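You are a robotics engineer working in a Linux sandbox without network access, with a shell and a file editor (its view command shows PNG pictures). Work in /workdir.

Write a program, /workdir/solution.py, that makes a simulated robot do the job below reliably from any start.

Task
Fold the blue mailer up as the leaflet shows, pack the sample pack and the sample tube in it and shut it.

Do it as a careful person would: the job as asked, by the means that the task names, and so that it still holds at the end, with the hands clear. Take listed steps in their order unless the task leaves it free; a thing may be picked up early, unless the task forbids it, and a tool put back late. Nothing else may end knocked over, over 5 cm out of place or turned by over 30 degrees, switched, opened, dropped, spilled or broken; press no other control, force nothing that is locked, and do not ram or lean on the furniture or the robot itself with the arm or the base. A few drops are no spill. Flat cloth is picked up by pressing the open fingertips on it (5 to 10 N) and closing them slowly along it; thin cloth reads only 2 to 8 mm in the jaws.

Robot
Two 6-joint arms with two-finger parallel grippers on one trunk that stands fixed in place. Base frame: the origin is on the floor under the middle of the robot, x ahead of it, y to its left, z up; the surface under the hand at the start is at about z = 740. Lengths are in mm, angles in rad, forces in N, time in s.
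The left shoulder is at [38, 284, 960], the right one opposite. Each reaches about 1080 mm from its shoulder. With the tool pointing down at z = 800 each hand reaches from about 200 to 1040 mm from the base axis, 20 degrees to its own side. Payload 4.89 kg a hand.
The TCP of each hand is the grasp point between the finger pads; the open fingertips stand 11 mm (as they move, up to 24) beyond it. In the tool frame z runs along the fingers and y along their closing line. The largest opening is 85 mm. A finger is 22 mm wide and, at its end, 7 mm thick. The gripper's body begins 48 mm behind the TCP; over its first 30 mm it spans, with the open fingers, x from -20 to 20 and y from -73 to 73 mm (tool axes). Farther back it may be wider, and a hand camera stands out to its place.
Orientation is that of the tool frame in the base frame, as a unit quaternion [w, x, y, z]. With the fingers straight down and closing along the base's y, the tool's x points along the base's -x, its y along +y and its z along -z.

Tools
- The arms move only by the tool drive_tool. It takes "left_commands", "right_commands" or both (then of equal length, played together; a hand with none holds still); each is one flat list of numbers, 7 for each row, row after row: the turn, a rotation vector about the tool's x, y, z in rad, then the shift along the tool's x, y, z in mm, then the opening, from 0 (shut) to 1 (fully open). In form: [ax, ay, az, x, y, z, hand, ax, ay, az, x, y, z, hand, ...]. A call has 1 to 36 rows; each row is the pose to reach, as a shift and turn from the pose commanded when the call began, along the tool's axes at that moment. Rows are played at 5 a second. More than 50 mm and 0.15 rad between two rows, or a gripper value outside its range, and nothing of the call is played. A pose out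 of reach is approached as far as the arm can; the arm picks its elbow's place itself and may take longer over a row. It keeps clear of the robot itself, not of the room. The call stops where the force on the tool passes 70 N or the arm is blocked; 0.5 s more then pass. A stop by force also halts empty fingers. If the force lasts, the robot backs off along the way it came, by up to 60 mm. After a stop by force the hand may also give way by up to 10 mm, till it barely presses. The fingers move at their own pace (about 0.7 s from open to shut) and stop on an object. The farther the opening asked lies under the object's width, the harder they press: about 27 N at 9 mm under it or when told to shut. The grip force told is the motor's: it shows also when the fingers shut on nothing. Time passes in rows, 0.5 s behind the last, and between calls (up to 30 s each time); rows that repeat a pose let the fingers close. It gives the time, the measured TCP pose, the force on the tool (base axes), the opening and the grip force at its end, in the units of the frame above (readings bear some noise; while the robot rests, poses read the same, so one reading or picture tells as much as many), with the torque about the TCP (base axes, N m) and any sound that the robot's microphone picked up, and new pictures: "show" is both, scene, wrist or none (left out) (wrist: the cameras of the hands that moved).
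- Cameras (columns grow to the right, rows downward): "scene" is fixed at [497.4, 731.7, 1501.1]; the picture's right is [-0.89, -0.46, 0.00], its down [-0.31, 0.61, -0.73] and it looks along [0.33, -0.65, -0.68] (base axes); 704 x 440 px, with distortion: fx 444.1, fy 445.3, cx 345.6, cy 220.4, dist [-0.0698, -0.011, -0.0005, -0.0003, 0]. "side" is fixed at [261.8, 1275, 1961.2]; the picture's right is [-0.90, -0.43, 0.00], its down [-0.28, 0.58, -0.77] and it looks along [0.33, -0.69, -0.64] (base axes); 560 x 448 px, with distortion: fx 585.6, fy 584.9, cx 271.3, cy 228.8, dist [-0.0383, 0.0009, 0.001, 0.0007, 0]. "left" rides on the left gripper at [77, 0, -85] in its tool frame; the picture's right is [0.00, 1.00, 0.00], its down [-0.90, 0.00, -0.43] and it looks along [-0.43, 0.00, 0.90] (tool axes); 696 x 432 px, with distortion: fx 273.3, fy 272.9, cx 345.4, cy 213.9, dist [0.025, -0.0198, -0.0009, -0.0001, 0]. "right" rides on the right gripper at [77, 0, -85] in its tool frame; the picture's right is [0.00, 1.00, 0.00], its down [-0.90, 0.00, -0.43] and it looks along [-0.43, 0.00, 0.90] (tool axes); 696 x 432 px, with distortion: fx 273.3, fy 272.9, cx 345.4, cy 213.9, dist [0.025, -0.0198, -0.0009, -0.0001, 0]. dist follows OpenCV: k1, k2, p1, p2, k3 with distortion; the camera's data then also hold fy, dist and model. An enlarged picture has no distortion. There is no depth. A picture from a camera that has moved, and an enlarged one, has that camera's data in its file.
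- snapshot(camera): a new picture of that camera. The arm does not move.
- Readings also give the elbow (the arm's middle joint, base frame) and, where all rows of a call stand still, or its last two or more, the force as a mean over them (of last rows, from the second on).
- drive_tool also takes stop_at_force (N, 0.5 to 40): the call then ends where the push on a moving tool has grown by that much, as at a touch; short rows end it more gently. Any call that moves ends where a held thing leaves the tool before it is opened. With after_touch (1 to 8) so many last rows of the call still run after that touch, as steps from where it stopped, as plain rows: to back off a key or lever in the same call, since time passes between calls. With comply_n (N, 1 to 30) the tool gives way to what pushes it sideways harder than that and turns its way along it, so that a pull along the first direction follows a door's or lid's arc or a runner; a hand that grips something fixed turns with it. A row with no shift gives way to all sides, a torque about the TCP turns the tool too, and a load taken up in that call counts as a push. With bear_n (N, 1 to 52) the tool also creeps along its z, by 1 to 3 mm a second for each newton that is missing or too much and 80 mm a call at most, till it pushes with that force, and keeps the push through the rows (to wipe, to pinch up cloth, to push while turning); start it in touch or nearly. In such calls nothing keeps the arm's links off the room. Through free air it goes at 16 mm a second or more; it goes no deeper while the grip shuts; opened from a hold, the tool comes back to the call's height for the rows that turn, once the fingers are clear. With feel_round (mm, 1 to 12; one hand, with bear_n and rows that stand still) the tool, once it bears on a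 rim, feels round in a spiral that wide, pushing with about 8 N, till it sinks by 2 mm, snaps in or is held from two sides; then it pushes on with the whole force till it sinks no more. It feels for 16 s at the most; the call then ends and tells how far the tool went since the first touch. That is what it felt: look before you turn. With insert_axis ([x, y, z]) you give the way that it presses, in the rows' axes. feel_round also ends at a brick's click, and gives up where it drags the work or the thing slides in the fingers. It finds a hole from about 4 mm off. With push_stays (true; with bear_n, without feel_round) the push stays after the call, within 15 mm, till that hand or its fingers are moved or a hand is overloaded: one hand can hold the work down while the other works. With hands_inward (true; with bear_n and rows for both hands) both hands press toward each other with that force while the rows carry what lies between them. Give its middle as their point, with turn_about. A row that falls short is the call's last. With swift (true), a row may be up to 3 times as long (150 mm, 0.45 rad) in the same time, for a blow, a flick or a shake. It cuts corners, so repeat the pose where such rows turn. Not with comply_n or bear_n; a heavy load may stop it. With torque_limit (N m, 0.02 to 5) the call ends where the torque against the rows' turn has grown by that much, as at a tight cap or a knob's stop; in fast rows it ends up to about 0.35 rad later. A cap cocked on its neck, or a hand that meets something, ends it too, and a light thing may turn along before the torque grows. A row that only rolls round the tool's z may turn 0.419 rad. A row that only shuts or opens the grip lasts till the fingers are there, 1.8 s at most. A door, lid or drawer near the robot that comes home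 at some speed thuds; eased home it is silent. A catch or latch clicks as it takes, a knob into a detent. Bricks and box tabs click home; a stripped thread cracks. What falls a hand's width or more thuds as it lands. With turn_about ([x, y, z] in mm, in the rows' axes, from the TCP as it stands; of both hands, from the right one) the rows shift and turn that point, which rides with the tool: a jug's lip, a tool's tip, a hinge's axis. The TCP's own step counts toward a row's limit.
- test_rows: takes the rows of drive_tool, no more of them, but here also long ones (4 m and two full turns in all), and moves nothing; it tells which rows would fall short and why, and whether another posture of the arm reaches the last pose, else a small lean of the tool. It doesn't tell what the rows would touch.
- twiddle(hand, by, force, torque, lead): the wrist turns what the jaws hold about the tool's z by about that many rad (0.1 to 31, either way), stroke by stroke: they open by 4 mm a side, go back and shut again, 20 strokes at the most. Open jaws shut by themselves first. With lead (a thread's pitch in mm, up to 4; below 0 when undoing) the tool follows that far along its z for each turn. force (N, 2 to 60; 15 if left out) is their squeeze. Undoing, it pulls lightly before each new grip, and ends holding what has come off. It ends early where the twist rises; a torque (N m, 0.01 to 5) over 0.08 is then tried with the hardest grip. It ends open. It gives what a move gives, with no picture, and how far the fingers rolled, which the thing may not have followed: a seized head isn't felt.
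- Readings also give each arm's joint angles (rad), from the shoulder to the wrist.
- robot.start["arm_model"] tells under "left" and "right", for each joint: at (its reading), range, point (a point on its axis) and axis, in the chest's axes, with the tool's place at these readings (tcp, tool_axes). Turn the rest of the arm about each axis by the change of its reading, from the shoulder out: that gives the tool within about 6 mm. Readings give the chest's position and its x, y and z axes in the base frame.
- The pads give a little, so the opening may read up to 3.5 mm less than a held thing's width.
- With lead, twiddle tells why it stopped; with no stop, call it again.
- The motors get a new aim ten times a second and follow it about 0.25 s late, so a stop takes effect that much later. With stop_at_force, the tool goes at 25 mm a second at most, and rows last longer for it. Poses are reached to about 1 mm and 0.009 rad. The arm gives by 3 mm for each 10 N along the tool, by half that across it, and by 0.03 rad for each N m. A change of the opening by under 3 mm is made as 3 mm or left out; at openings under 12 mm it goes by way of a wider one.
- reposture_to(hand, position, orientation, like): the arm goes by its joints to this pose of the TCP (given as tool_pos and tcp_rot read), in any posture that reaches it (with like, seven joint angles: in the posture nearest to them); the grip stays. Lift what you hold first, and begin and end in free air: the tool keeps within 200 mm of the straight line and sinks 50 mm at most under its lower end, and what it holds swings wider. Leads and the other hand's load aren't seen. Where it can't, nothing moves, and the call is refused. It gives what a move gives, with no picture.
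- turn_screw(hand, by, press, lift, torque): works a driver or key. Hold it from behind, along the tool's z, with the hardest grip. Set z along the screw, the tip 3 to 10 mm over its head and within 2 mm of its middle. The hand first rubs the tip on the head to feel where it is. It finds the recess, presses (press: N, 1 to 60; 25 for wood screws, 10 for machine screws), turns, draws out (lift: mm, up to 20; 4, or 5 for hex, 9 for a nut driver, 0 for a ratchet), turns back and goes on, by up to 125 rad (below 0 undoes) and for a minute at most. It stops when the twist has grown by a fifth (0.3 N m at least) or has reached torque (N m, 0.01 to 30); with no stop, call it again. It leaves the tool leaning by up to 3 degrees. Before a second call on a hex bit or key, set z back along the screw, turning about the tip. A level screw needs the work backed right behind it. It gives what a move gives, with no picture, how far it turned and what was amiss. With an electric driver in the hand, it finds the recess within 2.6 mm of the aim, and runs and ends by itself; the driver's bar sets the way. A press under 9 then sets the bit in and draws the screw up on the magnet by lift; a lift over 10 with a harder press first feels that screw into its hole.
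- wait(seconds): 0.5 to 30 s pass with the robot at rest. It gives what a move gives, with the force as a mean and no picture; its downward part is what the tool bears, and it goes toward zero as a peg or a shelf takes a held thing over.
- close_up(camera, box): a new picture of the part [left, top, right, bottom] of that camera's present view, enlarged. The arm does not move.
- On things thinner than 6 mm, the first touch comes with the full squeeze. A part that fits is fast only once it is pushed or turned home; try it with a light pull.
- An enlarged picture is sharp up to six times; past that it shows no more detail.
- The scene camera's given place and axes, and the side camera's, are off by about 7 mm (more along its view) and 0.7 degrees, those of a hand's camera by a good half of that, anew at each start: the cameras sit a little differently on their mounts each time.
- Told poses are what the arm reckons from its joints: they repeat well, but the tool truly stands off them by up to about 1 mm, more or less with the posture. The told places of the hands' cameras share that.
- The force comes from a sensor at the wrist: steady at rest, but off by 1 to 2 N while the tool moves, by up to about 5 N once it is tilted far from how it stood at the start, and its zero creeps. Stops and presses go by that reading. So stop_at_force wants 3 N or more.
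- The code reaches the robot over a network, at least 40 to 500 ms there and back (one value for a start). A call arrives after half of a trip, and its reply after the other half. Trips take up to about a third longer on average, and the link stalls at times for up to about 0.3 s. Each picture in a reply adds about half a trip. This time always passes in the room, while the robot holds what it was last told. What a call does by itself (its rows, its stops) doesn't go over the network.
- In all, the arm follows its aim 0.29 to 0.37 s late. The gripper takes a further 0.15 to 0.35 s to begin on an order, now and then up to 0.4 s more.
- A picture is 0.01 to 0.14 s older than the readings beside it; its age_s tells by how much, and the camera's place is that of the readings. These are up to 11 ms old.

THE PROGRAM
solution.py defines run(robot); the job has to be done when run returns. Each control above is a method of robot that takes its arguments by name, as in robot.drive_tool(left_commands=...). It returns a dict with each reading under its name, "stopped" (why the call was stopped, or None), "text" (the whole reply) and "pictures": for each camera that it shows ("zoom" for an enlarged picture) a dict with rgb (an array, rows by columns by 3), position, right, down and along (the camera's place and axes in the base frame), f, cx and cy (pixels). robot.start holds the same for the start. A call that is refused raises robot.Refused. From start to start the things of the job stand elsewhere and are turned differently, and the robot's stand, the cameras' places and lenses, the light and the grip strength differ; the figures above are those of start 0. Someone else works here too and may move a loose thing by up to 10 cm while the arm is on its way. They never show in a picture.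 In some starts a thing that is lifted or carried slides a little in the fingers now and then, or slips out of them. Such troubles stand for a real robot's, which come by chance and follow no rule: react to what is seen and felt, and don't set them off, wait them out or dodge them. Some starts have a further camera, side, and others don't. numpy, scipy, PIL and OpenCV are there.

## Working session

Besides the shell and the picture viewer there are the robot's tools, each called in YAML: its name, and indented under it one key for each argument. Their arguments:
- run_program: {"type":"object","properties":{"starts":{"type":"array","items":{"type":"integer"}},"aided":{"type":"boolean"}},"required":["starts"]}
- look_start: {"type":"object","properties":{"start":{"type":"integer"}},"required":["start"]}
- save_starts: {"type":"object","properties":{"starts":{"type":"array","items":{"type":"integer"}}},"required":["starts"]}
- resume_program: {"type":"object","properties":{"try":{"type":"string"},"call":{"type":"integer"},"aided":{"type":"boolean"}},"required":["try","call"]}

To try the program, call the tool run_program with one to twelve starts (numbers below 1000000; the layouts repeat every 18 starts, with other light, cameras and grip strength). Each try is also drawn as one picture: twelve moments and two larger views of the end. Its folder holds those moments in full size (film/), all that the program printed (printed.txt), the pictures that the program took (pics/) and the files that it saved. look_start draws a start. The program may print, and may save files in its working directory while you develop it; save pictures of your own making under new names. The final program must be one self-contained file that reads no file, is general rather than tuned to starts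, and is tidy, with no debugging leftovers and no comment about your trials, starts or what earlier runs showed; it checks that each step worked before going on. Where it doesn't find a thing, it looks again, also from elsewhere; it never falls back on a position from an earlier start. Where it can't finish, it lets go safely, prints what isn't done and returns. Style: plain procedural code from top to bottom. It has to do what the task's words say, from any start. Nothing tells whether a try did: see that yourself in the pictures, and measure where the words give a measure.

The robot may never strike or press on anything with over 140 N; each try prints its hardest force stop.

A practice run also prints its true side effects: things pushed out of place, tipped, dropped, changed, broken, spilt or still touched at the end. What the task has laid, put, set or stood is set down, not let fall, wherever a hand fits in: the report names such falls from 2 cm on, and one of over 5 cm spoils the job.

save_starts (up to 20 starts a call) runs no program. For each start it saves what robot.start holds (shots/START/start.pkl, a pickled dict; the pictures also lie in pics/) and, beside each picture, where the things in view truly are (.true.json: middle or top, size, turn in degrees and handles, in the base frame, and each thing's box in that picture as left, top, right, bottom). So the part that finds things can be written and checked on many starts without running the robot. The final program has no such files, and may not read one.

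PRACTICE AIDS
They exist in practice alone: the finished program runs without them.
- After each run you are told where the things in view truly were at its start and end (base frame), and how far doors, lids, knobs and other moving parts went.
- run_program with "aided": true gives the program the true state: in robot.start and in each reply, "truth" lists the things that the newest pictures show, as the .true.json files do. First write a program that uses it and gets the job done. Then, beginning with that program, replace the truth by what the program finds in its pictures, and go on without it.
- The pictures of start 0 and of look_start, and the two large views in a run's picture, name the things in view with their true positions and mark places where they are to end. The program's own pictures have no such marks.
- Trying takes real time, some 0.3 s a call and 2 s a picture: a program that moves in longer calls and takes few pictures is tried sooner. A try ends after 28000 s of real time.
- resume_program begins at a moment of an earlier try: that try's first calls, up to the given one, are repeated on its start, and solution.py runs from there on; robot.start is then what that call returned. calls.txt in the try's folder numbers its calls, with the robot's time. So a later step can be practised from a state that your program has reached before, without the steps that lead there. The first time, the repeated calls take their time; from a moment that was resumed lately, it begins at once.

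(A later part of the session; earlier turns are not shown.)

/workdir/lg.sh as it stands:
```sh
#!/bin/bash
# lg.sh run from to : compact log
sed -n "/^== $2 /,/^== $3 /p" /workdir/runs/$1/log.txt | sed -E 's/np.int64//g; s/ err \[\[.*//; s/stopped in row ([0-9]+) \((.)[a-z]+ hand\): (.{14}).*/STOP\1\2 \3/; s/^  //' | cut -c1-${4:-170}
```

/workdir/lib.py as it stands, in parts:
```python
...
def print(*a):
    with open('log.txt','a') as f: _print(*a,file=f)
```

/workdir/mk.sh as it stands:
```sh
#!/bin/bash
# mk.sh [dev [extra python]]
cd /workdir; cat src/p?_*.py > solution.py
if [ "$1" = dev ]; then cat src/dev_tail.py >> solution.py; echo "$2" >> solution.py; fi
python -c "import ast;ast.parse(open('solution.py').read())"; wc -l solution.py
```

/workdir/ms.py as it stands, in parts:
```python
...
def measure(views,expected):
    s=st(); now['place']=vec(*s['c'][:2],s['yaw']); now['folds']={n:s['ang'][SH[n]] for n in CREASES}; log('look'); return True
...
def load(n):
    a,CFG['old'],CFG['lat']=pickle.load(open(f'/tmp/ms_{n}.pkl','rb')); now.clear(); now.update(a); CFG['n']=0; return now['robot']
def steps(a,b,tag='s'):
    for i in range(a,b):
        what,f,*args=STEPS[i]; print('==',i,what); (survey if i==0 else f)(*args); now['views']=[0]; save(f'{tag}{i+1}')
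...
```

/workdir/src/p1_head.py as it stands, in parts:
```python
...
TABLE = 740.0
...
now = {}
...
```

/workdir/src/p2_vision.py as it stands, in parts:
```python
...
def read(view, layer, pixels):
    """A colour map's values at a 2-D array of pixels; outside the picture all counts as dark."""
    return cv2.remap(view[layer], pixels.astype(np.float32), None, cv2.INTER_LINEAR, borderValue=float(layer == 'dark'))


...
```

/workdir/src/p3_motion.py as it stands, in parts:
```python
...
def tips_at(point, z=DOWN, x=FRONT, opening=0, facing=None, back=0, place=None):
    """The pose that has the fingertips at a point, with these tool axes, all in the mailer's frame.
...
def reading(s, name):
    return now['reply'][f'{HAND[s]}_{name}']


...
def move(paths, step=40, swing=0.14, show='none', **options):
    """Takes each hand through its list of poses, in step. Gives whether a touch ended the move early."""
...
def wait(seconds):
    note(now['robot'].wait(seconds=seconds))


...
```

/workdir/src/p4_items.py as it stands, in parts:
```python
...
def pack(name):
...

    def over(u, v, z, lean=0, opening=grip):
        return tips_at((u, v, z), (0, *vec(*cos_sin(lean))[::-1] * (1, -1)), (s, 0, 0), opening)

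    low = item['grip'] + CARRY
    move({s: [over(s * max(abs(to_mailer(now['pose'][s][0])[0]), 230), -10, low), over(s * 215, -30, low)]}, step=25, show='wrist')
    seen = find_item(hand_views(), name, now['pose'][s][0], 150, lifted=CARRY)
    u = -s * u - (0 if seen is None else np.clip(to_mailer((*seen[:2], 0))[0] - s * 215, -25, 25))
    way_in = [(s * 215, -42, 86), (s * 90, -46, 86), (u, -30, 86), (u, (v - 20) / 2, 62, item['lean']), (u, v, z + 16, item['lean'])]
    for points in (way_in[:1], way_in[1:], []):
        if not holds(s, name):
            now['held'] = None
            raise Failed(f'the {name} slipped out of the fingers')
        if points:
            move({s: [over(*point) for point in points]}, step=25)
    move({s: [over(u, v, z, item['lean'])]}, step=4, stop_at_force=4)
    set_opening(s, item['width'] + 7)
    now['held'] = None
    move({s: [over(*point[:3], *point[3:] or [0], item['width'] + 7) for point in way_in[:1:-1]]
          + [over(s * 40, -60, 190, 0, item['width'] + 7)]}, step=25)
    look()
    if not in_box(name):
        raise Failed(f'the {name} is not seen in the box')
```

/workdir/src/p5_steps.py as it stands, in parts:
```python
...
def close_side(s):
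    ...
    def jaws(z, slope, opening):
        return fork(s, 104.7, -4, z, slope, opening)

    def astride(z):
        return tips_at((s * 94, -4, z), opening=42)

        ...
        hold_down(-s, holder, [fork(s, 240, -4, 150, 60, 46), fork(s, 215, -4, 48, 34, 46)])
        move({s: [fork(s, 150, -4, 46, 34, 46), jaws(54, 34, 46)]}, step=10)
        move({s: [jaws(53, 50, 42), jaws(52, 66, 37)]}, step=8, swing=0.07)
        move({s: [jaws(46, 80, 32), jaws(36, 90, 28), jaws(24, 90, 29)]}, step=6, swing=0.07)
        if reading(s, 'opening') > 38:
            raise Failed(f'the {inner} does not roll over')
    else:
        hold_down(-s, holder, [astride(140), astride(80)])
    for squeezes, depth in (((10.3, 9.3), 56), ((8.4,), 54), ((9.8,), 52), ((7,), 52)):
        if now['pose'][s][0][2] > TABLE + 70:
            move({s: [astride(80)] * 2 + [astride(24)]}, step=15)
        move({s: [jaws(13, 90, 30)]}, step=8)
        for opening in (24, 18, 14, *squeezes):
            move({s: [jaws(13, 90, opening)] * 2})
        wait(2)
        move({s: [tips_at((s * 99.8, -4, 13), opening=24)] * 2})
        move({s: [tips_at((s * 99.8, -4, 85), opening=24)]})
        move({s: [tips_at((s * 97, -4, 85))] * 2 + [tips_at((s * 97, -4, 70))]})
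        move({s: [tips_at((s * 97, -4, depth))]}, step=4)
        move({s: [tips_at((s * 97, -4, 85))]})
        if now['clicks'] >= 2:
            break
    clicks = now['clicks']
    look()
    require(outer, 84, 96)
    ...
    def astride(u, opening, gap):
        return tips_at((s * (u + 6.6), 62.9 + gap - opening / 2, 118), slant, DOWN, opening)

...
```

```bash
cd /workdir && ./lg.sh 030_start15 11 99 150 | sed -E 's/(MEASURE [A-Za-z]+).*\(\(([0-9]+)\), \(([0-9]+)\)\).*/\1 \2 \3/'
```

```text
== 11 close the left side after call 0 real 1107s
1 313.2 slide_box:861  | l[0,0,1]w85.1 r[0,0,0]w35.6
2 314.9 slide_box:862  | l[0,0,1]w85.1 r[0,0,0]w2.8
3 316.4 slide_box:865 fw=88 mailer[659, 0, 742, -90, 0] | l[1,0,1]w85.1 r[0,0,1]w2.8
4 318.1 slide_box:866 fw=85 | l[0,0,1]w85.1 r[0,0,1]w29.9
5 319.4 slide_box:867  | l[0,0,1]w85.1 r[0,-1,-1]w29.9
6 321.9 look:579  | l[0,2,-1]w85.1 r[-1,2,2]w85.1
MEASURE True 654 723
7 327.2 hold_down:526  | l[-1,2,0]w0.0 r[0,0,0]w23.9
8 328.5 hold_down:527  | l[-1,2,0]w0.0 r[1,-4,13]w23.9
9 332.9 right_back_wall:1040 bw=85 | l[0,2,0]w0.0 r[1,-4,13]w23.9
10 336.1 look:579  | l[-1,2,0]w84.9 r[-2,2,1]w85.1
MEASURE True 644 700
11 340.7 hold_down:526  | l[-1,2,0]w46.0 r[0,0,1]w23.9
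12 342.0 hold_down:527  | l[-1,3,0]w46.0 r[2,-4,14]w24.4
13 345.1 close_side:1063 low=88 <88.5 53.1 1.5> | l[-3,3,-1]w46.0 r[1,-4,13]w23.9
14 347.4 close_side:1064 lwt=81 liw=5 low=90 lbe=91 <90.3 81.0 4.7> | l[-1,1,2]w37.3 r[1,-3,13]w23.9
15 350.2 close_side:1065 liw=57 lwt=96 lfe=93 <90.5 96.5 56.8> | l[-3,1,5]w28.1 r[2,-3,13]w24.4
16 352.0 close_side:1073  <90.1 98.0 58.2> | l[1,-1,0]w30.8 r[2,-3,13]w24.4
17 353.7 close_side:1075 liw=64 lfe=89 lbe=89 <89.1 96.9 64.5> | l[2,0,0]w26.0 r[1,-3,13]w23.9
18 355.4 close_side:1075 liw=83 lwt=84 <89.0 83.6 83.3> | l[-2,1,2]w21.2 r[1,-3,13]w23.9
19 357.2 close_side:1075 liw=96 lwt=75 <89.2 75.0 96.3> | l[-2,1,4]w17.2 r[1,-3,13]w23.9
20 358.3 close_side:1075 liw=103 lwt=71 <89.5 71.1 103.4> | l[0,1,4]w14.5 r[1,-3,13]w23.9
21 360.0 close_side:1075 liw=109 lwt=70 <89.8 69.5 108.9> | l[-2,1,4]w10.8 r[1,-2,13]w23.9
22 362.6 close_side:1076  <89.9 69.5 109.0> | l[-2,1,4]w10.8 r[0,-3,13]w23.9
23 364.8 close_side:1077 liw=103 lwt=76 <89.7 76.5 102.7> | l[1,0,0]w23.9 r[1,-3,13]w23.9
24 365.9 close_side:1078  <89.7 76.9 102.3> | l[0,0,-1]w23.9 r[1,-2,13]w23.9
25 367.2 close_side:1079  <89.7 77.2 102.0> | l[0,0,0]w0.0 r[1,-3,13]w23.9
26 368.7 close_side:1080 lwt=95 liw=86 fw=88 bw=88 <89.7 94.8 85.6> | l[1,-4,18]w0.0 r[0,-2,12]w23.9 heard: click, click
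27 369.7 close_side:1081  <89.6 93.8 85.6> | l[0,1,0]w0.0 r[0,-2,13]w23.9
28 372.8 look:579  | l[0,2,0]w85.1 r[-2,1,1]w85.1
MEASURE True 658 706
== 12 close the right side after call 28 real 1315s
29 379.6 hold_down:526  | l[0,0,0]w23.7 r[-3,3,2]w46.5
30 380.9 hold_down:527  | l[-2,-5,15]w23.9 r[-3,2,2]w46.5
31 384.0 close_side:1063 row=88 <87.7 53.8 1.6> | l[-1,-4,15]w23.9 r[-1,3,2]w46.5
32 386.3 close_side:1064 rwt=82 riw=5 row=90 <89.5 81.7 4.6> | l[-1,-4,15]w23.9 r[-1,2,3]w36.8
33 389.0 close_side:1065 riw=53 rwt=100 <90.4 99.5 53.2> | l[-2,-4,15]w23.9 r[0,-1,4]w28.1
34 390.1 close_side:1073 riw=57 <90.2 99.3 56.8> | l[-2,-4,15]w23.9 r[-1,0,2]w31.3
35 391.2 close_side:1075 riw=63 rwt=98 <89.1 97.9 63.2> | l[-1,-4,15]w23.9 r[-5,0,1]w26.5
36 393.0 close_side:1075 riw=82 rwt=85 <89.0 84.7 81.6> | l[2,-3,14]w23.7 r[0,-1,2]w21.6
37 394.7 close_side:1075 riw=93 rwt=77 <89.1 76.9 93.3> | l[2,-2,14]w23.7 r[-3,0,5]w17.9
38 396.4 close_side:1075 riw=109 rwt=69 <89.9 69.3 109.1> | l[2,-2,14]w23.7 r[1,1,3]w10.8
39 398.2 close_side:1075 riw=100 rwt=80 <89.7 80.2 100.1> | l[1,-2,14]w23.9 r[2,-2,1]w9.2 heard: click, click
40 400.8 close_side:1076  <89.7 80.2 100.1> | l[1,-2,14]w23.9 r[2,-1,1]w9.7
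41 402.3 close_side:1077  <89.6 80.2 99.1> | l[2,-2,14]w23.9 r[0,0,1]w24.4
42 403.5 close_side:1078  <89.6 80.2 99.1> | l[1,-2,14]w23.9 r[0,0,0]w24.4
43 404.8 close_side:1079  <89.6 80.2 99.1> | l[1,-2,14]w23.9 r[0,-1,0]w0.0
44 406.3 close_side:1080 rwt=95 riw=86 <89.8 94.6 85.8> | l[2,-1,14]w23.7 r[-1,-5,19]w0.0
45 407.2 close_side:1081  <89.6 94.4 84.9> | l[1,-1,14]w23.9 r[0,0,0]w0.0
46 410.3 look:579  | l[0,3,0]w85.1 r[-1,2,1]w84.9
MEASURE True 596 629
== 13 fold the left wing after call 46 real 1453s
47 417.1 hold_down:526  | l[0,2,0]w0.0 r[0,0,0]w43.7
48 418.4 hold_down:527  | l[0,2,0]w0.0 r[0,-4,14]w44.4
49 421.2 fold_wing:1110 llw=61 bw=91 | l[-2,5,-1]w0.0 r[1,-4,14]w44.4
50 423.0 fold_wing:1111 llw=69 | l[-2,3,1]w42.1 r[1,-3,14]w44.4
51 425.5 fold_wing:1112 llw=143 lid=-0 | l[-3,1,0]w32.4 r[1,-3,14]w44.4
52 426.9 fold_wing:1113 llw=171 | l[-1,1,2]w9.2 r[1,-3,14]w44.4
53 430.4 fold_wing:1114  | l[0,1,2]w9.2 r[1,-3,14]w44.4
54 432.8 fold_wing:1115 llw=98 | l[0,2,-1]w44.4 r[1,-3,14]w44.4
55 435.9 look:579  | l[-1,2,-1]w85.1 r[-2,3,1]w85.1
MEASURE True 584 616
== 14 fold the right wing after call 55 real 1554s
56 439.8 hold_down:526  | l[0,0,-1]w43.9 r[-4,2,3]w0.0
57 441.1 hold_down:527  | l[-2,-4,12]w44.9 r[-4,2,2]w0.0
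58 444.0 fold_wing:1110 rlw=62 | l[-2,-4,13]w44.9 r[-1,6,1]w0.0
59 445.7 fold_wing:1111 rlw=71 mailer[661, 1, 741, -90, 0] | l[-2,-3,13]w44.9 r[-1,4,2]w42.3
60 447.4 fold_wing:1112 rlw=143 fw=90 | l[-2,-3,13]w44.9 r[-1,2,2]w32.9
61 448.7 fold_wing:1113 rlw=170 | l[-2,-3,12]w44.9 r[-2,3,4]w9.7
62 452.3 fold_wing:1114  | l[-2,-3,12]w44.9 r[-2,3,4]w9.7
63 454.6 fold_wing:1115 rlw=98 | l[-2,-3,12]w44.9 r[-3,3,3]w43.9
64 457.7 look:579  | l[-1,2,0]w85.1 r[-2,1,2]w85.1
MEASURE True 601 639
== 15 pack the tube after call 64 real 1648s
ITEM sample tube None ([851.0, -302.0, 748.0], 119.0)
65 462.0 look_for:618  | l[0,0,-1]w85.1 r[0,-1,0]w85.1
ITEM sample tube [849.0, -304.0, 119.0] ([851.0, -302.0, 748.0], 119.0)
66 466.3 pick_up:650  | l[0,0,-1]w85.1 r[0,-1,0]w54.5
67 467.8 pick_up:653  | l[0,0,0]w85.1 r[0,-1,0]w54.5
ITEM sample tube [850.0, -300.0, 119.0] ([851.0, -302.0, 748.0], 119.0)
68 469.1 pick_up:653  | l[0,0,0]w85.1 r[0,0,1]w54.1
ITEM sample tube [850.0, -300.0, 119.0] ([851.0, -302.0, 748.0], 119.0)
69 471.0 pick_up:664  | l[0,-1,0]w85.1 r[0,0,1]w54.1
70 473.6 pick_up:666  | l[0,-1,0]w85.1 r[0,0,1]w26.0
71 474.6 pick_up:667  | l[0,0,1]w85.1 r[0,0,1]w26.0
72 475.8 pick_up:670  tube[851, -302, 765, 119, 0] | l[0,-1,0]w85.1 r[0,0,-1]w26.0
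73 478.9 pack:760  tube[631, -215, 764, 90, 0] | l[0,0,-1]w85.1 r[1,-1,0]w26.0
ITEM sample tube [630.0, -214.0, 90.0] ([631.0, -215.0, 764.0], 90.0)
74 480.3 pack:769  tube[618, -215, 831, 90, 0] | l[0,0,0]w85.1 r[-1,0,-1]w26.0
75 484.2 pack:769  mailer[664, 6, 741, -89, 0] tube[692, 8, 775, 90, 25] | l[0,0,-1]w85.1 r[-1,0,0]w26.0
76 485.9 pack:770  tube[692, 8, 759, 90, 25] | l[0,0,0]w85.1 r[-1,1,1]w26.0
77 487.4 pack:771  tube[696, 8, 751, 91, 0] | l[0,0,0]w85.1 r[-1,1,2]w33.1
78 490.5 pack:773  | l[0,0,0]w85.1 r[-1,0,0]w33.1
79 493.0 look:579  | l[-1,3,-1]w85.1 r[-2,2,1]w84.9
MEASURE True 614 657
== 16 pack the pack after call 79 real 1739s
ITEM sample pack [913.0, 526.0, 36.0] ([914.0, 525.0, 749.0], 30.0)
80 497.4 pick_up:650  | l[-1,0,-1]w80.5 r[-2,2,1]w84.9
81 498.9 pick_up:653  | l[0,1,0]w80.5 r[-2,1,1]w84.9
ITEM sample pack [915.0, 527.0, 30.0] ([914.0, 525.0, 749.0], 30.0)
82 500.3 pick_up:653  | l[0,0,1]w80.5 r[-2,2,2]w84.9
ITEM sample pack [916.0, 527.0, 30.0] ([914.0, 525.0, 749.0], 30.0)
83 502.0 pick_up:664  | l[0,0,0]w80.5 r[-2,2,2]w84.9
84 503.9 pick_up:666  | l[0,0,0]w51.3 r[-2,2,2]w84.9
85 505.0 pick_up:667  | l[0,0,1]w51.3 r[-2,2,2]w84.9
86 506.1 pick_up:670  pack[914, 524, 766, 30, 0] | l[0,0,-1]w51.3 r[-2,2,2]w84.9
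87 512.4 pack:760  pack[629, 223, 767, -89, 0] | l[0,0,-1]w51.3 r[-1,2,2]w84.9
ITEM sample pack [632.0, 218.0, 90.0] ([629.0, 223.0, 767.0], -89.0)
88 513.8 pack:769  pack[617, 223, 828, -89, 0] | l[1,0,0]w51.3 r[-1,2,2]w84.9
89 517.3 pack:769  mailer[671, -10, 741, -91, 0] pack[651, -8, 782, -89, 0] tube[702, -9, 751, 89, 0] | l[-1,0,0]w51.3 r[-1,2,2]w84.9
90 519.0 pack:770  pack[651, -9, 766, -89, 0] | l[0,0,0]w51.3 r[-1,2,2]w84.9
91 520.5 pack:771  mailer[668, -10, 741, -91, 0] pack[650, -10, 752, -89, 0] tube[700, -9, 751, 89, 0] | l[0,1,0]w59.6 r[-1,2,2]w84.9
92 523.0 pack:773  | l[0,0,0]w59.6 r[-1,2,2]w84.9
93 525.3 look:579  | l[-1,3,0]w85.1 r[-2,2,2]w84.9
MEASURE True 592 630
== 17 fold the tuck flap after call 93 real 1860s
94 528.8 hold_down:526  | l[-1,0,0]w40.5 r[-1,1,1]w29.9
95 530.1 hold_down:527  | l[-2,-2,13]w41.2 r[-2,1,1]w29.9
96 531.2 fold_tuck:1140  | l[-2,-2,13]w41.2 r[-1,1,2]w29.9
97 533.5 fold_tuck:1141  | l[-2,-2,13]w41.2 r[-1,1,2]w2.8
98 537.4 fold_tuck:1144 tf=91 lid=3 bw=89 mailer[676, -12, 742, -91, 0] pack[657, -11, 753, -88, 0] tube[708, -10, 752, 89, 0] | l[-2,0,9]w40.5 r[-3,2
99 539.3 fold_tuck:1145 tf=48 | l[-2,1,9]w40.5 r[-1,3,4]w2.8
100 540.8 fold_tuck:1146 tf=45 lid=2 | l[-2,1,10]w40.5 r[-3,2,2]w29.9
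101 541.9 fold_tuck:1147  | l[-2,1,9]w40.5 r[-4,3,2]w29.9
102 544.9 look:579  | l[-1,2,0]w85.1 r[-2,1,2]w85.1
MEASURE True 525 570
== 18 shut the lid after call 102 real 1990s
103 549.2 slide_box:861  | l[0,1,1]w85.1 r[1,-1,1]w36.1
104 550.3 slide_box:862  tube[706, -10, 752, 89, 0] | l[0,1,1]w85.1 r[0,-1,0]w3.2
105 551.5 slide_box:865  mailer[659, 0, 742, -90, 0] pack[640, 1, 753, -88, 0] tube[691, 2, 752, 89, 0] | l[0,1,1]w85.1 r[1,0,1]w2.8
106 553.6 slide_box:866  | l[0,1,1]w85.1 r[1,-1,1]w29.9
107 554.9 slide_box:867  | l[0,1,1]w85.1 r[0,0,0]w29.9
108 557.6 look:579  | l[-2,3,0]w85.1 r[-2,2,1]w84.9
MEASURE True 503 542
109 562.5 hold_down:526  | l[-1,1,1]w40.5 r[0,0,-1]w52.0
110 564.0 hold_down:527  | l[-1,-2,12]w40.7 r[-1,0,0]w52.0
111 565.7 shut_lid:1172 tf=48 lid=4 | l[0,-1,12]w40.7 r[0,0,1]w48.1
112 566.8 shut_lid:1172 tf=62 lid=6 | l[-1,-1,12]w40.7 r[1,0,3]w48.1
113 567.9 shut_lid:1172 tf=78 lid=11 bw=91 | l[-1,-1,12]w40.7 r[0,-1,4]w48.1
114 569.2 shut_lid:1172 tf=87 lid=20 | l[-1,-1,12]w40.7 r[0,-1,5]w48.1
115 570.7 shut_lid:1172 tf=99 lid=34 | l[-1,-1,11]w40.7 r[0,-2,4]w45.5
116 572.0 shut_lid:1172 tf=109 lid=47 | l[-1,-1,12]w40.7 r[1,-3,4]w42.8
117 573.1 shut_lid:1172 tf=111 lid=57 | l[-1,0,12]w40.7 r[0,-3,3]w42.8
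118 574.2 shut_lid:1172 lid=63 | l[-1,0,12]w40.7 r[0,-3,3]w42.8
119 575.3 shut_lid:1172 tf=107 lid=68 | l[-1,0,12]w40.7 r[0,-2,3]w42.8
120 578.2 shut_lid:1173 tf=89 lid=90 | l[-1,0,12]w40.7 r[-2,1,3]w66.5
121 586.8 shut_lid:1174  | l[-1,-1,12]w40.7 r[-2,1,2]w66.5
122 588.1 shut_lid:1175  | l[-1,0,11]w40.5 r[-2,1,1]w66.5
123 590.8 look:579  | l[-2,3,-1]w85.1 r[-2,2,1]w85.1
MEASURE True 572 607
```

View /workdir/runs/030_start15/film.png

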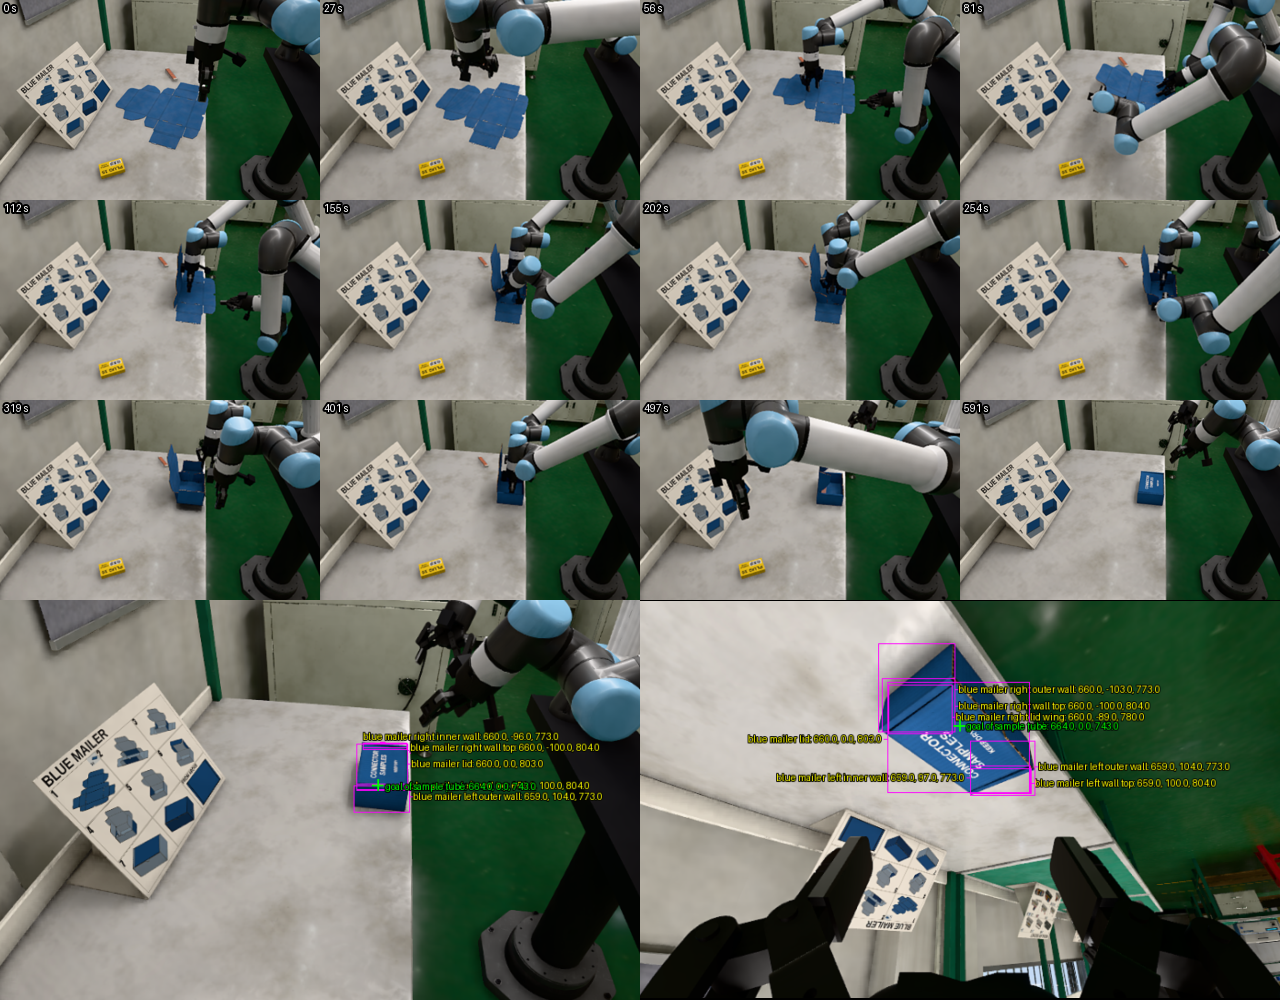

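```bash
cd /workdir
python - <<'E'
p='src/p5_steps.py'; t=open(p).read()
old=t[t.index("    for squeezes, depth in"):t.index("        wait(2)\n        move({s: [tips_at((s * 99.8")]
new='''    for tightest, depth in ((9.6, 56), (9.0, 54), (8.4, 52)):
        if now['pose'][s][0][2] > TABLE + 70:
            move({s: [astride(80)] * 2 + [astride(24)]}, step=15)
        move({s: [jaws(13, 90, 30)]}, step=8)
        for opening in (24, 18, 14, 10.3, 9.3, 8.3, 7):
            if reading(s, 'opening') > tightest and now['clicks'] < 2:
                move({s: [jaws(13, 90, opening)] * 2})
'''
t=t.replace(old,new).replace("        wait(2)\n        move({s: [tips_at((s * 99.8","        wait(1)\n        move({s: [tips_at((s * 99.8"); open(p,'w').write(t)
p='src/p4_items.py'; t=open(p).read()
t=t.replace("way_in = [(s * 215, -42, 86), (s * 90, -46, 86), (u, -30, 86), (u, (v - 20) / 2, 62, item['lean']), (u, v, z + 16, item['lean'])]",
"way_in = [(s * 215, -48, 94, 22), (s * 60, -48, 94, 22), (u, -36, 94, 22),\n              (u, (v - 20) / 2, 62, item['lean']), (u, v, z + 16, item['lean'])]")
t=t.replace("""    move({s: [over(*point[:3], *point[3:] or [0], item['width'] + 7) for point in way_in[:1:-1]]
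          + [over(s * 40, -60, 190, 0, item['width'] + 7)]}, step=25)""","""    move({s: [over(*point, item['width'] + 7) for point in (*way_in[:1:-1], (u, -70, 190, 0))]}, step=25)""")
open(p,'w').write(t)
E
cat > m3.py <<'E'
from ms import *
r=load('x15'); CFG['verbose']=True
try: steps(15,17,'y')
except Failed as e: print('FAILED',e)
E
python m3.py 2>&1 | sed -E 's/ [lr][bf]e-[lr]wt:[0-9.]+//g' | cut -c1-170 | grep -v pick_up;  ./mk.sh dev "DEV['tries']=3"
```

```text
== 15 pack the tube
410.8   8 pack:760: [712, 0] -90 rlw=90 | Rapad-tube:18 Rbpad-tube:18
412.1   9 pack:770: [712, 0] -90  | Rapad-tube:18 Rbpad-tube:18
415.6   10 pack:770: [712, 0] -90  | Rapad-tube:18 Rbpad-tube:18
416.9   11 pack:771: [712, 0] -90  | Rapad-tube:18 Rbpad-tube:18
418.0   12 set_opening:517: [712, 0] -90  | Rapad-tube:4 Rbpad-tube:3 base-tube:0.2
420.7   13 pack:774: [712, 0] -90  | base-tube:0.2
422.8   14 look:579: [712, 0] -90  | base-tube:0.2
422.8 look: [712, 0] -90  | 
== 16 pack the pack
435.3   22 pack:760: [712, 0] -90  | Lapad-pack:15 Lbpad-pack:15 base-tube:0.2
436.4   23 pack:770: [712, 0] -90  | Lapad-pack:15 Lbpad-pack:15 base-tube:0.2
439.9   24 pack:770: [712, 0] -90  | Lapad-pack:15 Lbpad-pack:15 base-tube:0.2
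441.4   25 pack:771: [712, 0] -90  | Lapad-pack:15 Lbpad-pack:15 base-tube:0.2
442.5   26 set_opening:517: [712, 0] -90  | Lapad-pack:0.6 Lbpad-pack:0.6 base-pack:0.3 base-tube:0.2
445.0   27 pack:774: [712, 0] -90  | base-pack:0.3 base-tube:0.2
447.1   28 look:579: [712, 0] -90  | base-pack:0.3 base-tube:0.2
447.1 look: [712, 0] -90  | 
1315 solution.py
```

run_program:
  starts: [36,37,38,39,40,41,42,44,45,48,50,53]
  aided: true

```text
start 36: the program ran to its end; ended at 614 s after 225 calls; force stops 0; side effects: none; picture: runs/031_start36/film.png
truly, at the start (base frame, mm): blue mailer middle [823.0, 76.0, 741.0], turned 140.0 degrees; sample pack middle [708.0, 411.0, 749.0], turned 123.0 degrees; blue mailer inside top [820.0, 73.0, 743.0], turned 140.0 degrees; sample tube middle [944.0, -314.0, 748.0], turned 65.0 degrees; blue mailer right inner wall middle [667.0, 208.0, 741.0], turned to 0.0 degrees (shut 90.0, open 0.0); blue mailer tuck flap middle [647.0, -131.0, 741.0], turned to -0.0 degrees (shut 90.0, open 0.0); blue mailer right wall top middle [693.0, 186.0, 741.0], turned to 0.0 degrees (shut 90.0, open 0.0); blue mailer right front ear middle [785.0, 229.0, 741.0], turned to -0.0 degrees (shut 90.0, open 0.0); blue mailer right outer wall middle [720.0, 164.0, 741.0], turned to 0.0 degrees (shut 90.0, open 0.0); blue mailer left lid wing middle [791.0, -140.0, 741.0], turned to 0.0 degrees (shut 90.0, open 0.0); blue mailer lid middle [704.0, -64.0, 741.0], turned to -0.0 degrees (shut 90.0, open 0.0); blue mailer right back ear middle [666.0, 89.0, 741.0], turned to 0.0 degrees (shut 90.0, open 0.0); blue mailer right lid wing middle [615.0, 10.0, 741.0], turned to 0.0 degrees (shut 90.0, open 0.0); blue mailer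 back wall middle [763.0, 5.0, 741.0], turned to -0.0 degrees (shut 90.0, open 0.0); blue mailer left back ear middle [861.0, -76.0, 741.0], turned to 0.0 degrees (shut 90.0, open 0.0); blue mailer front wall middle [883.0, 147.0, 741.0], turned to 0.0 degrees (shut 90.0, open 0.0)
truly, at the end (base frame, mm): blue mailer middle [718.0, -2.0, 741.0], turned -90.0 degrees; blue mailer inside top [722.0, -2.0, 743.0], turned -90.0 degrees; sample tube middle [753.0, 3.0, 751.0], turned 90.0 degrees; blue mailer left wall top middle [717.0, 99.0, 804.0], turned to 92.5 degrees (shut 90.0, open 0.0); blue mailer right wall top middle [719.0, -102.0, 805.0], turned to 89.7 degrees (shut 90.0, open 0.0); blue mailer left front ear middle [683.0, 98.0, 772.0], turned to 89.5 degrees (shut 90.0, open 0.0); blue mailer left lid wing middle [717.0, 87.0, 780.0], turned to 99.3 degrees (shut 90.0, open 0.0); blue mailer right lid wing middle [718.0, -90.0, 780.0], turned to 97.9 degrees (shut 90.0, open 0.0); blue mailer left outer wall middle [717.0, 102.0, 773.0], turned to 89.6 degrees (shut 90.0, open 0.0); blue mailer right outer wall middle [719.0, -105.0, 773.0], turned to 89.6 degrees (shut 90.0, open 0.0); blue mailer left inner wall middle [717.0, 95.0, 773.0], turned to 86.8 degrees (shut 90.0, open 0.0); blue mailer right inner wall middle [719.0, -98.0, 774.0], turned to 89.7 degrees (shut 90.0, open 0.0); blue mailer lid middle [718.0, -2.0, 804.0], turned to 89.7 degrees (shut 90.0, open 0.0); blue mailer left back ear middle [751.0, 99.0, 771.0], turned to 89.6 degrees (shut 90.0, open 0.0); blue mailer tuck flap middle [659.0, -2.0, 775.0], turned to 90.0 degrees (shut 90.0, open 0.0); blue mailer right back ear middle [752.0, -101.0, 771.0], turned to 89.6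 degrees (shut 90.0, open 0.0)
truly, parts that move: blue mailer right inner wall turns from 90 (shut) to 0 (open) degrees: 0 at the start, -0.9 to 109.2 on the way, 89.7 at the end; blue mailer tuck flap turns from 90 (shut) to 0 (open) degrees: -0 at the start, -0 to 110.8 on the way, 90 at the end; blue mailer right wall top turns from 90 (shut) to 0 (open) degrees: 0 at the start, 0 to 98.5 on the way, 89.7 at the end; blue mailer right front ear turns from 90 (shut) to 0 (open) degrees: -0 at the start, -22.2 to 160.6 on the way, 89.5 at the end; blue mailer right outer wall turns from 90 (shut) to 0 (open) degrees: 0 at the start, -0.2 to 90.4 on the way, 89.6 at the end; blue mailer left lid wing turns from 90 (shut) to 0 (open) degrees: 0 at the start, 0 to 172 on the way, 99.3 at the end; blue mailer lid turns from 90 (shut) to 0 (open) degrees: -0 at the start, -8.5 to 89.7 on the way, 89.7 at the end; blue mailer right back ear turns from 90 (shut) to 0 (open) degrees: 0 at the start, -8.7 to 157.2 on the way, 89.6 at the end
lay the blank out: the blank does not come to lie at the edge of the table
The mailer is folded, packed and shut.

start 37: the program ran to its end; ended at 557 s after 225 calls; force stops 0; side effects: none; picture: runs/031_start37/film.png
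truly, at the start (base frame, mm): blue mailer middle [729.0, 58.0, 741.0], turned -114.0 degrees; sample pack middle [698.0, 376.0, 749.0], turned 166.0 degrees; blue mailer inside top [733.0, 57.0, 743.0], turned -114.0 degrees; sample tube middle [756.0, -350.0, 748.0], turned -64.0 degrees; blue mailer right inner wall middle [646.0, -128.0, 741.0], turned to 0.0 degrees (shut 90.0, open 0.0); blue mailer right wall top middle [660.0, -97.0, 741.0], turned to 0.0 degrees (shut 90.0, open 0.0); blue mailer left front ear middle [697.0, 212.0, 741.0], turned to -0.0 degrees (shut 90.0, open 0.0); blue mailer right front ear middle [593.0, -21.0, 741.0], turned to -0.0 degrees (shut 90.0, open 0.0); blue mailer right outer wall middle [674.0, -65.0, 741.0], turned to 0.0 degrees (shut 90.0, open 0.0); blue mailer left wall top middle [798.0, 213.0, 741.0], turned to 0.0 degrees (shut 90.0, open 0.0); blue mailer left inner wall middle [812.0, 245.0, 741.0], turned to 0.0 degrees (shut 90.0, open 0.0); blue mailer left outer wall middle [784.0, 182.0, 741.0], turned to 0.0 degrees (shut 90.0, open 0.0); blue mailer front wall middle [644.0, 96.0, 741.0], turned to 0.0 degrees (shut 90.0, open 0.0); blue mailer right back ear middle [761.0, -95.0, 741.0], turned to 0.0 degrees (shut 90.0, open 0.0); blue mailer left back ear middle [864.0, 137.0, 741.0], turned to 0.0 degrees (shut 90.0, open 0.0); blue mailer right lid wing middle [852.0, -122.0, 741.0], turned to 0.0 degrees (shut 90.0, open 0.0)
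truly, at the end (base frame, mm): blue mailer middle [666.0, 0.0, 741.0], turned -90.0 degrees; sample pack middle [654.0, -12.0, 752.0], turned 90.0 degrees; blue mailer inside top [670.0, 0.0, 743.0], turned -90.0 degrees; sample tube middle [700.0, 3.0, 751.0], turned -89.0 degrees; blue mailer right wall top middle [667.0, -100.0, 804.0], turned to 90.7 degrees (shut 90.0, open 0.0); blue mailer left wall top middle [665.0, 101.0, 804.0], turned to 93.3 degrees (shut 90.0, open 0.0); blue mailer right front ear middle [632.0, -100.0, 772.0], turned to 89.5 degrees (shut 90.0, open 0.0); blue mailer left front ear middle [631.0, 100.0, 772.0], turned to 89.5 degrees (shut 90.0, open 0.0); blue mailer right lid wing middle [667.0, -89.0, 779.0], turned to 97.4 degrees (shut 90.0, open 0.0); blue mailer left lid wing middle [666.0, 89.0, 779.0], turned to 98.9 degrees (shut 90.0, open 0.0); blue mailer right outer wall middle [667.0, -103.0, 773.0], turned to 89.6 degrees (shut 90.0, open 0.0); blue mailer left outer wall middle [665.0, 104.0, 773.0], turned to 89.6 degrees (shut 90.0, open 0.0); blue mailer right inner wall middle [667.0, -96.0, 773.0], turned to 88.7 degrees (shut 90.0, open 0.0); blue mailer left inner wall middle [666.0, 97.0, 773.0], turned to 86.0 degrees (shut 90.0, open 0.0); blue mailer lid middle [666.0, 0.0, 802.0], turned to 91.0 degrees (shut 90.0, open 0.0); blue mailer right back ear middle [700.0, -100.0, 771.0], turned to 89.6 degrees (shut 90.0, open 0.0)
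truly, parts that move: blue mailer right inner wall turns from 90 (shut) to 0 (open) degrees: 0 at the start, -0.7 to 109 on the way, 88.7 at the end; blue mailer right wall top turns from 90 (shut) to 0 (open) degrees: 0 at the start, 0 to 98.3 on the way, 90.7 at the end; blue mailer left front ear turns from 90 (shut) to 0 (open) degrees: -0 at the start, -25.3 to 158.7 on the way, 89.5 at the end; blue mailer right front ear turns from 90 (shut) to 0 (open) degrees: -0 at the start, -25.3 to 160.1 on the way, 89.5 at the end; blue mailer right outer wall turns from 90 (shut) to 0 (open) degrees: 0 at the start, 0 to 89.9 on the way, 89.6 at the end; blue mailer left wall top turns from 90 (shut) to 0 (open) degrees: 0 at the start, 0 to 98.5 on the way, 93.3 at the end; blue mailer left inner wall turns from 90 (shut) to 0 (open) degrees: 0 at the start, -0.6 to 109.5 on the way, 86 at the end; blue mailer left outer wall turns from 90 (shut) to 0 (open) degrees: 0 at the start, 0 to 90.2 on the way, 89.6 at the end
The mailer is folded, packed and shut.

start 38: the program ran to its end; ended at 532 s after 206 calls; force stops 0; side effects: none; picture: runs/031_start38/film.png
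truly, at the start (base frame, mm): blue mailer middle [760.0, 2.0, 741.0], turned -63.0 degrees; sample pack middle [717.0, 403.0, 749.0], turned 158.0 degrees; blue mailer inside top [764.0, 4.0, 743.0], turned -63.0 degrees; sample tube middle [766.0, -338.0, 748.0], turned -49.0 degrees; blue mailer left inner wall middle [669.0, 185.0, 741.0], turned to 0.0 degrees (shut 90.0, open 0.0); blue mailer left wall top middle [684.0, 154.0, 741.0], turned to 0.0 degrees (shut 90.0, open 0.0); blue mailer left outer wall middle [700.0, 123.0, 741.0], turned to 0.0 degrees (shut 90.0, open 0.0); blue mailer left back ear middle [785.0, 157.0, 741.0], turned to 0.0 degrees (shut 90.0, open 0.0); blue mailer left front ear middle [621.0, 75.0, 741.0], turned to -0.0 degrees (shut 90.0, open 0.0); blue mailer left lid wing middle [874.0, 189.0, 741.0], turned to 0.0 degrees (shut 90.0, open 0.0); blue mailer back wall middle [844.0, 44.0, 741.0], turned to -0.0 degrees (shut 90.0, open 0.0); blue mailer front wall middle [678.0, -39.0, 741.0], turned to 0.0 degrees (shut 90.0, open 0.0)
truly, at the end (base frame, mm): blue mailer middle [712.0, 0.0, 741.0], turned -89.0 degrees; sample pack middle [698.0, -18.0, 752.0], turned 90.0 degrees; blue mailer inside top [716.0, 0.0, 743.0], turned -89.0 degrees; sample tube middle [744.0, 5.0, 751.0], turned -90.0 degrees; blue mailer left wall top middle [711.0, 100.0, 805.0], turned to 89.7 degrees (shut 90.0, open 0.0); blue mailer right wall top middle [713.0, -101.0, 805.0], turned to 88.9 degrees (shut 90.0, open 0.0); blue mailer left front ear middle [677.0, 99.0, 772.0], turned to 89.6 degrees (shut 90.0, open 0.0); blue mailer right front ear middle [679.0, -101.0, 772.0], turned to 89.5 degrees (shut 90.0, open 0.0);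 blue mailer left lid wing middle [711.0, 88.0, 779.0], turned to 97.7 degrees (shut 90.0, open 0.0); blue mailer right lid wing middle [713.0, -89.0, 779.0], turned to 97.6 degrees (shut 90.0, open 0.0); blue mailer left outer wall middle [711.0, 103.0, 773.0], turned to 89.6 degrees (shut 90.0, open 0.0); blue mailer left inner wall middle [711.0, 96.0, 774.0], turned to 89.7 degrees (shut 90.0, open 0.0); blue mailer right outer wall middle [714.0, -104.0, 773.0], turned to 89.6 degrees (shut 90.0, open 0.0); blue mailer right inner wall middle [713.0, -97.0, 774.0], turned to 90.5 degrees (shut 90.0, open 0.0); blue mailer lid middle [713.0, 0.0, 803.0], turned to 90.7 degrees (shut 90.0, open 0.0); blue mailer left back ear middle [745.0, 100.0, 771.0], turned to 89.6 degrees (shut 90.0, open 0.0)
truly, parts that move: blue mailer left inner wall turns from 90 (shut) to 0 (open) degrees: 0 at the start, -0.9 to 109.7 on the way, 89.7 at the end; blue mailer left wall top turns from 90 (shut) to 0 (open) degrees: 0 at the start, -0.3 to 95.8 on the way, 89.7 at the end; blue mailer left outer wall turns from 90 (shut) to 0 (open) degrees: 0 at the start, 0 to 90.6 on the way, 89.6 at the end; blue mailer left back ear turns from 90 (shut) to 0 (open) degrees: 0 at the start, -26.2 to 155.5 on the way, 89.6 at the end; blue mailer left front ear turns from 90 (shut) to 0 (open) degrees: -0 at the start, -20 to 162.7 on the way, 89.6 at the end; blue mailer left lid wing turns from 90 (shut) to 0 (open) degrees: 0 at the start, 0 to 169.9 on the way, 97.7 at the end; blue mailer back wall turns from 90 (shut) to 0 (open) degrees: -0 at the start, -0 to 145.8 on the way, 91.2 at the end; blue mailer front wall turns from 90 (shut) to 0 (open) degrees: 0 at the start,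 0 to 143.6 on the way, 89.2 at the end
The mailer is folded, packed and shut.

start 39: the program ran to its end; ended at 669 s after 234 calls; force stops 0; side effects: none; picture: runs/031_start39/film.png
truly, at the start (base frame, mm): blue mailer middle [759.0, 23.0, 741.0], turned -63.0 degrees; sample pack middle [705.0, 383.0, 749.0], turned -156.0 degrees; blue mailer inside top [762.0, 25.0, 743.0], turned -63.0 degrees; sample tube middle [782.0, -297.0, 748.0], turned 141.0 degrees; blue mailer right front ear middle [734.0, -132.0, 741.0], turned to -0.0 degrees (shut 90.0, open 0.0); blue mailer front wall middle [676.0, -19.0, 741.0], turned to 0.0 degrees (shut 90.0, open 0.0); blue mailer right outer wall middle [819.0, -98.0, 741.0], turned to 0.0 degrees (shut 90.0, open 0.0); blue mailer right wall top middle [835.0, -129.0, 741.0], turned to 0.0 degrees (shut 90.0, open 0.0); blue mailer right inner wall middle [851.0, -160.0, 741.0], turned to 0.0 degrees (shut 90.0, open 0.0); blue mailer left inner wall middle [666.0, 205.0, 741.0], turned to 0.0 degrees (shut 90.0, open 0.0); blue mailer left wall top middle [682.0, 174.0, 741.0], turned to 0.0 degrees (shut 90.0, open 0.0); blue mailer right back ear middle [898.0, -50.0, 741.0], turned to 0.0 degrees (shut 90.0, open 0.0); blue mailer left outer wall middle [698.0, 143.0, 741.0], turned to 0.0 degrees (shut 90.0, open 0.0); blue mailer left front ear middle [619.0, 95.0, 741.0], turned to -0.0 degrees (shut 90.0, open 0.0); blue mailer left back ear middle [783.0, 178.0, 741.0], turned to 0.0 degrees (shut 90.0, open 0.0); blue mailer back wall middle [842.0, 65.0, 741.0], turned to -0.0 degrees (shut 90.0, open 0.0)
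truly, at the end (base frame, mm): blue mailer middle [666.0, 1.0, 741.0], turned -89.0 degrees; sample pack middle [652.0, -16.0, 752.0], turned 92.0 degrees; blue mailer inside top [670.0, 1.0, 743.0], turned -89.0 degrees; sample tube middle [700.0, 7.0, 751.0], turned -89.0 degrees; blue mailer left wall top middle [664.0, 101.0, 804.0], turned to 90.5 degrees (shut 90.0, open 0.0); blue mailer right wall top middle [667.0, -99.0, 804.0], turned to 90.7 degrees (shut 90.0, open 0.0); blue mailer right front ear middle [633.0, -100.0, 772.0], turned to 89.5 degrees (shut 90.0, open 0.0); blue mailer left front ear middle [630.0, 100.0, 772.0], turned to 89.5 degrees (shut 90.0, open 0.0); blue mailer right lid wing middle [667.0, -88.0, 779.0], turned to 98.8 degrees (shut 90.0, open 0.0); blue mailer left lid wing middle [665.0, 89.0, 779.0], turned to 98.0 degrees (shut 90.0, open 0.0); blue mailer left outer wall middle [664.0, 104.0, 773.0], turned to 89.6 degrees (shut 90.0, open 0.0); blue mailer right outer wall middle [667.0, -103.0, 773.0], turned to 89.6 degrees (shut 90.0, open 0.0); blue mailer right inner wall middle [667.0, -96.0, 773.0], turned to 88.6 degrees (shut 90.0, open 0.0); blue mailer left inner wall middle [664.0, 97.0, 773.0], turned to 88.8 degrees (shut 90.0, open 0.0); blue mailer lid middle [666.0, 1.0, 802.0], turned to 91.0 degrees (shut 90.0, open 0.0); blue mailer left back ear middle [698.0, 101.0, 771.0], turned to 89.6 degrees (shut 90.0, open 0.0)
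truly, parts that move: blue mailer right front ear turns from 90 (shut) to 0 (open) degrees: -0 at the start, -22.5 to 159.6 on the way, 89.5 at the end; blue mailer front wall turns from 90 (shut) to 0 (open) degrees: 0 at the start, 0 to 144.5 on the way, 89.2 at the end; blue mailer right outer wall turns from 90 (shut) to 0 (open) degrees: 0 at the start, 0 to 90.2 on the way, 89.6 at the end; blue mailer right wall top turns from 90 (shut) to 0 (open) degrees: 0 at the start, 0 to 98.8 on the way, 90.7 at the end; blue mailer right inner wall turns from 90 (shut) to 0 (open) degrees: 0 at the start, -0.8 to 109.6 on the way, 88.6 at the end; blue mailer left inner wall turns from 90 (shut) to 0 (open) degrees: 0 at the start, -0.6 to 109.5 on the way, 88.8 at the end; blue mailer left wall top turns from 90 (shut) to 0 (open) degrees: 0 at the start, 0 to 98.8 on the way, 90.5 at the end; blue mailer right back ear turns from 90 (shut) to 0 (open) degrees: 0 at the start, -11.4 to 158.4 on the way, 89.5 at the end
pack the tube: the sample tube slipped out of the fingers
shut the lid: the lid stays at 83 degrees
The mailer is folded, packed and shut.

start 40: the program ran to its end; ended at 602 s after 223 calls; force stops 0; side effects: none; picture: runs/031_start40/film.png
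truly, at the start (base frame, mm): blue mailer middle [820.0, 30.0, 741.0], turned 32.0 degrees; sample pack middle [808.0, 428.0, 749.0], turned -172.0 degrees; blue mailer inside top [818.0, 33.0, 743.0], turned 32.0 degrees; sample tube middle [747.0, -313.0, 748.0], turned -56.0 degrees; blue mailer left front ear middle [761.0, -116.0, 741.0], turned to -0.0 degrees (shut 90.0, open 0.0); blue mailer left inner wall middle [647.0, -78.0, 741.0], turned to 0.0 degrees (shut 90.0, open 0.0); blue mailer left wall top middle [676.0, -60.0, 741.0], turned to 0.0 degrees (shut 90.0, open 0.0); blue mailer left outer wall middle [705.0, -42.0, 741.0], turned to 0.0 degrees (shut 90.0, open 0.0); blue mailer front wall middle [869.0, -49.0, 741.0], turned to 0.0 degrees (shut 90.0, open 0.0); blue mailer left back ear middle [663.0, 40.0, 741.0], turned to 0.0 degrees (shut 90.0, open 0.0)
truly, at the end (base frame, mm): blue mailer middle [667.0, 0.0, 741.0], turned -90.0 degrees; blue mailer inside top [671.0, 0.0, 743.0], turned -90.0 degrees; sample tube middle [701.0, 6.0, 751.0], turned -90.0 degrees; blue mailer left wall top middle [666.0, 100.0, 804.0], turned to 90.6 degrees (shut 90.0, open 0.0); blue mailer right wall top middle [668.0, -100.0, 805.0], turned to 88.9 degrees (shut 90.0, open 0.0); blue mailer left front ear middle [632.0, 100.0, 772.0], turned to 89.6 degrees (shut 90.0, open 0.0); blue mailer right front ear middle [634.0, -100.0, 772.0], turned to 89.5 degrees (shut 90.0, open 0.0); blue mailer left lid wing middle [667.0, 89.0, 780.0], turned to 98.2 degrees (shut 90.0, open 0.0); blue mailer right lid wing middle [668.0, -88.0, 780.0], turned to 99.0 degrees (shut 90.0, open 0.0); blue mailer left outer wall middle [666.0, 104.0, 773.0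], turned to 89.6 degrees (shut 90.0, open 0.0); blue mailer right outer wall middle [668.0, -104.0, 773.0], turned to 89.6 degrees (shut 90.0, open 0.0); blue mailer left inner wall middle [667.0, 96.0, 773.0], turned to 88.7 degrees (shut 90.0, open 0.0); blue mailer right inner wall middle [668.0, -96.0, 774.0], turned to 90.4 degrees (shut 90.0, open 0.0); blue mailer lid middle [668.0, 0.0, 803.0], turned to 90.5 degrees (shut 90.0, open 0.0); blue mailer left back ear middle [700.0, 100.0, 771.0], turned to 89.6 degrees (shut 90.0, open 0.0); blue mailer front wall middle [605.0, -1.0, 773.0], turned to 89.2 degrees (shut 90.0, open 0.0)
truly, parts that move: blue mailer left front ear turns from 90 (shut) to 0 (open) degrees: -0 at the start, -13.4 to 160.9 on the way, 89.6 at the end; blue mailer left inner wall turns from 90 (shut) to 0 (open) degrees: 0 at the start, -0.6 to 100.7 on the way, 88.7 at the end; blue mailer left wall top turns from 90 (shut) to 0 (open) degrees: 0 at the start, 0 to 95.4 on the way, 90.6 at the end; blue mailer left outer wall turns from 90 (shut) to 0 (open) degrees: 0 at the start, -4.5 to 90.3 on the way, 89.6 at the end; blue mailer front wall turns from 90 (shut) to 0 (open) degrees: 0 at the start, 0 to 141.3 on the way, 89.2 at the end; blue mailer left back ear turns from 90 (shut) to 0 (open) degrees: 0 at the start, -23.4 to 156.4 on the way, 89.6 at the end; blue mailer left lid wing turns from 90 (shut) to 0 (open) degrees: 0 at the start, 0 to 170.2 on the way, 98.2 at the end; blue mailer tuck flap turns from 90 (shut) to 0 (open) degrees: -0 at the start, -0 to 110.9 on the way, 89.1 at the end
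The mailer is folded, packed and shut.

start 41: the program ran to its end; ended at 516 s after 203 calls; force stops 0; side effects: none; picture: runs/031_start41/film.png
truly, at the start (base frame, mm): blue mailer middle [718.0, -52.0, 741.0], turned -96.0 degrees; sample pack middle [843.0, 305.0, 749.0], turned -1.0 degrees; blue mailer inside top [722.0, -52.0, 743.0], turned -96.0 degrees; sample tube middle [859.0, -289.0, 748.0], turned 163.0 degrees; blue mailer right front ear middle [612.0, -168.0, 741.0], turned to -0.0 degrees (shut 90.0, open 0.0); blue mailer right inner wall middle [695.0, -255.0, 741.0], turned to 0.0 degrees (shut 90.0, open 0.0); blue mailer right wall top middle [699.0, -221.0, 741.0], turned to 0.0 degrees (shut 90.0, open 0.0); blue mailer right outer wall middle [703.0, -186.0, 741.0], turned to 0.0 degrees (shut 90.0, open 0.0); blue mailer left inner wall middle [740.0, 151.0, 741.0], turned to 0.0 degrees (shut 90.0, open 0.0); blue mailer left front ear middle [641.0, 85.0, 741.0], turned to -0.0 degrees (shut 90.0, open 0.0); blue mailer left wall top middle [737.0, 117.0, 741.0], turned to 0.0 degrees (shut 90.0, open 0.0); blue mailer left outer wall middle [733.0, 82.0, 741.0], turned to 0.0 degrees (shut 90.0, open 0.0); blue mailer front wall middle [625.0, -41.0, 741.0], turned to 0.0 degrees (shut 90.0, open 0.0); blue mailer right back ear middle [795.0, -189.0, 741.0], turned to 0.0 degrees (shut 90.0, open 0.0); blue mailer left back ear middle [823.0, 65.0, 741.0], turned to 0.0 degrees (shut 90.0, open 0.0); blue mailer back wall middle [810.0, -62.0, 741.0], turned to -0.0 degrees (shut 90.0, open 0.0)
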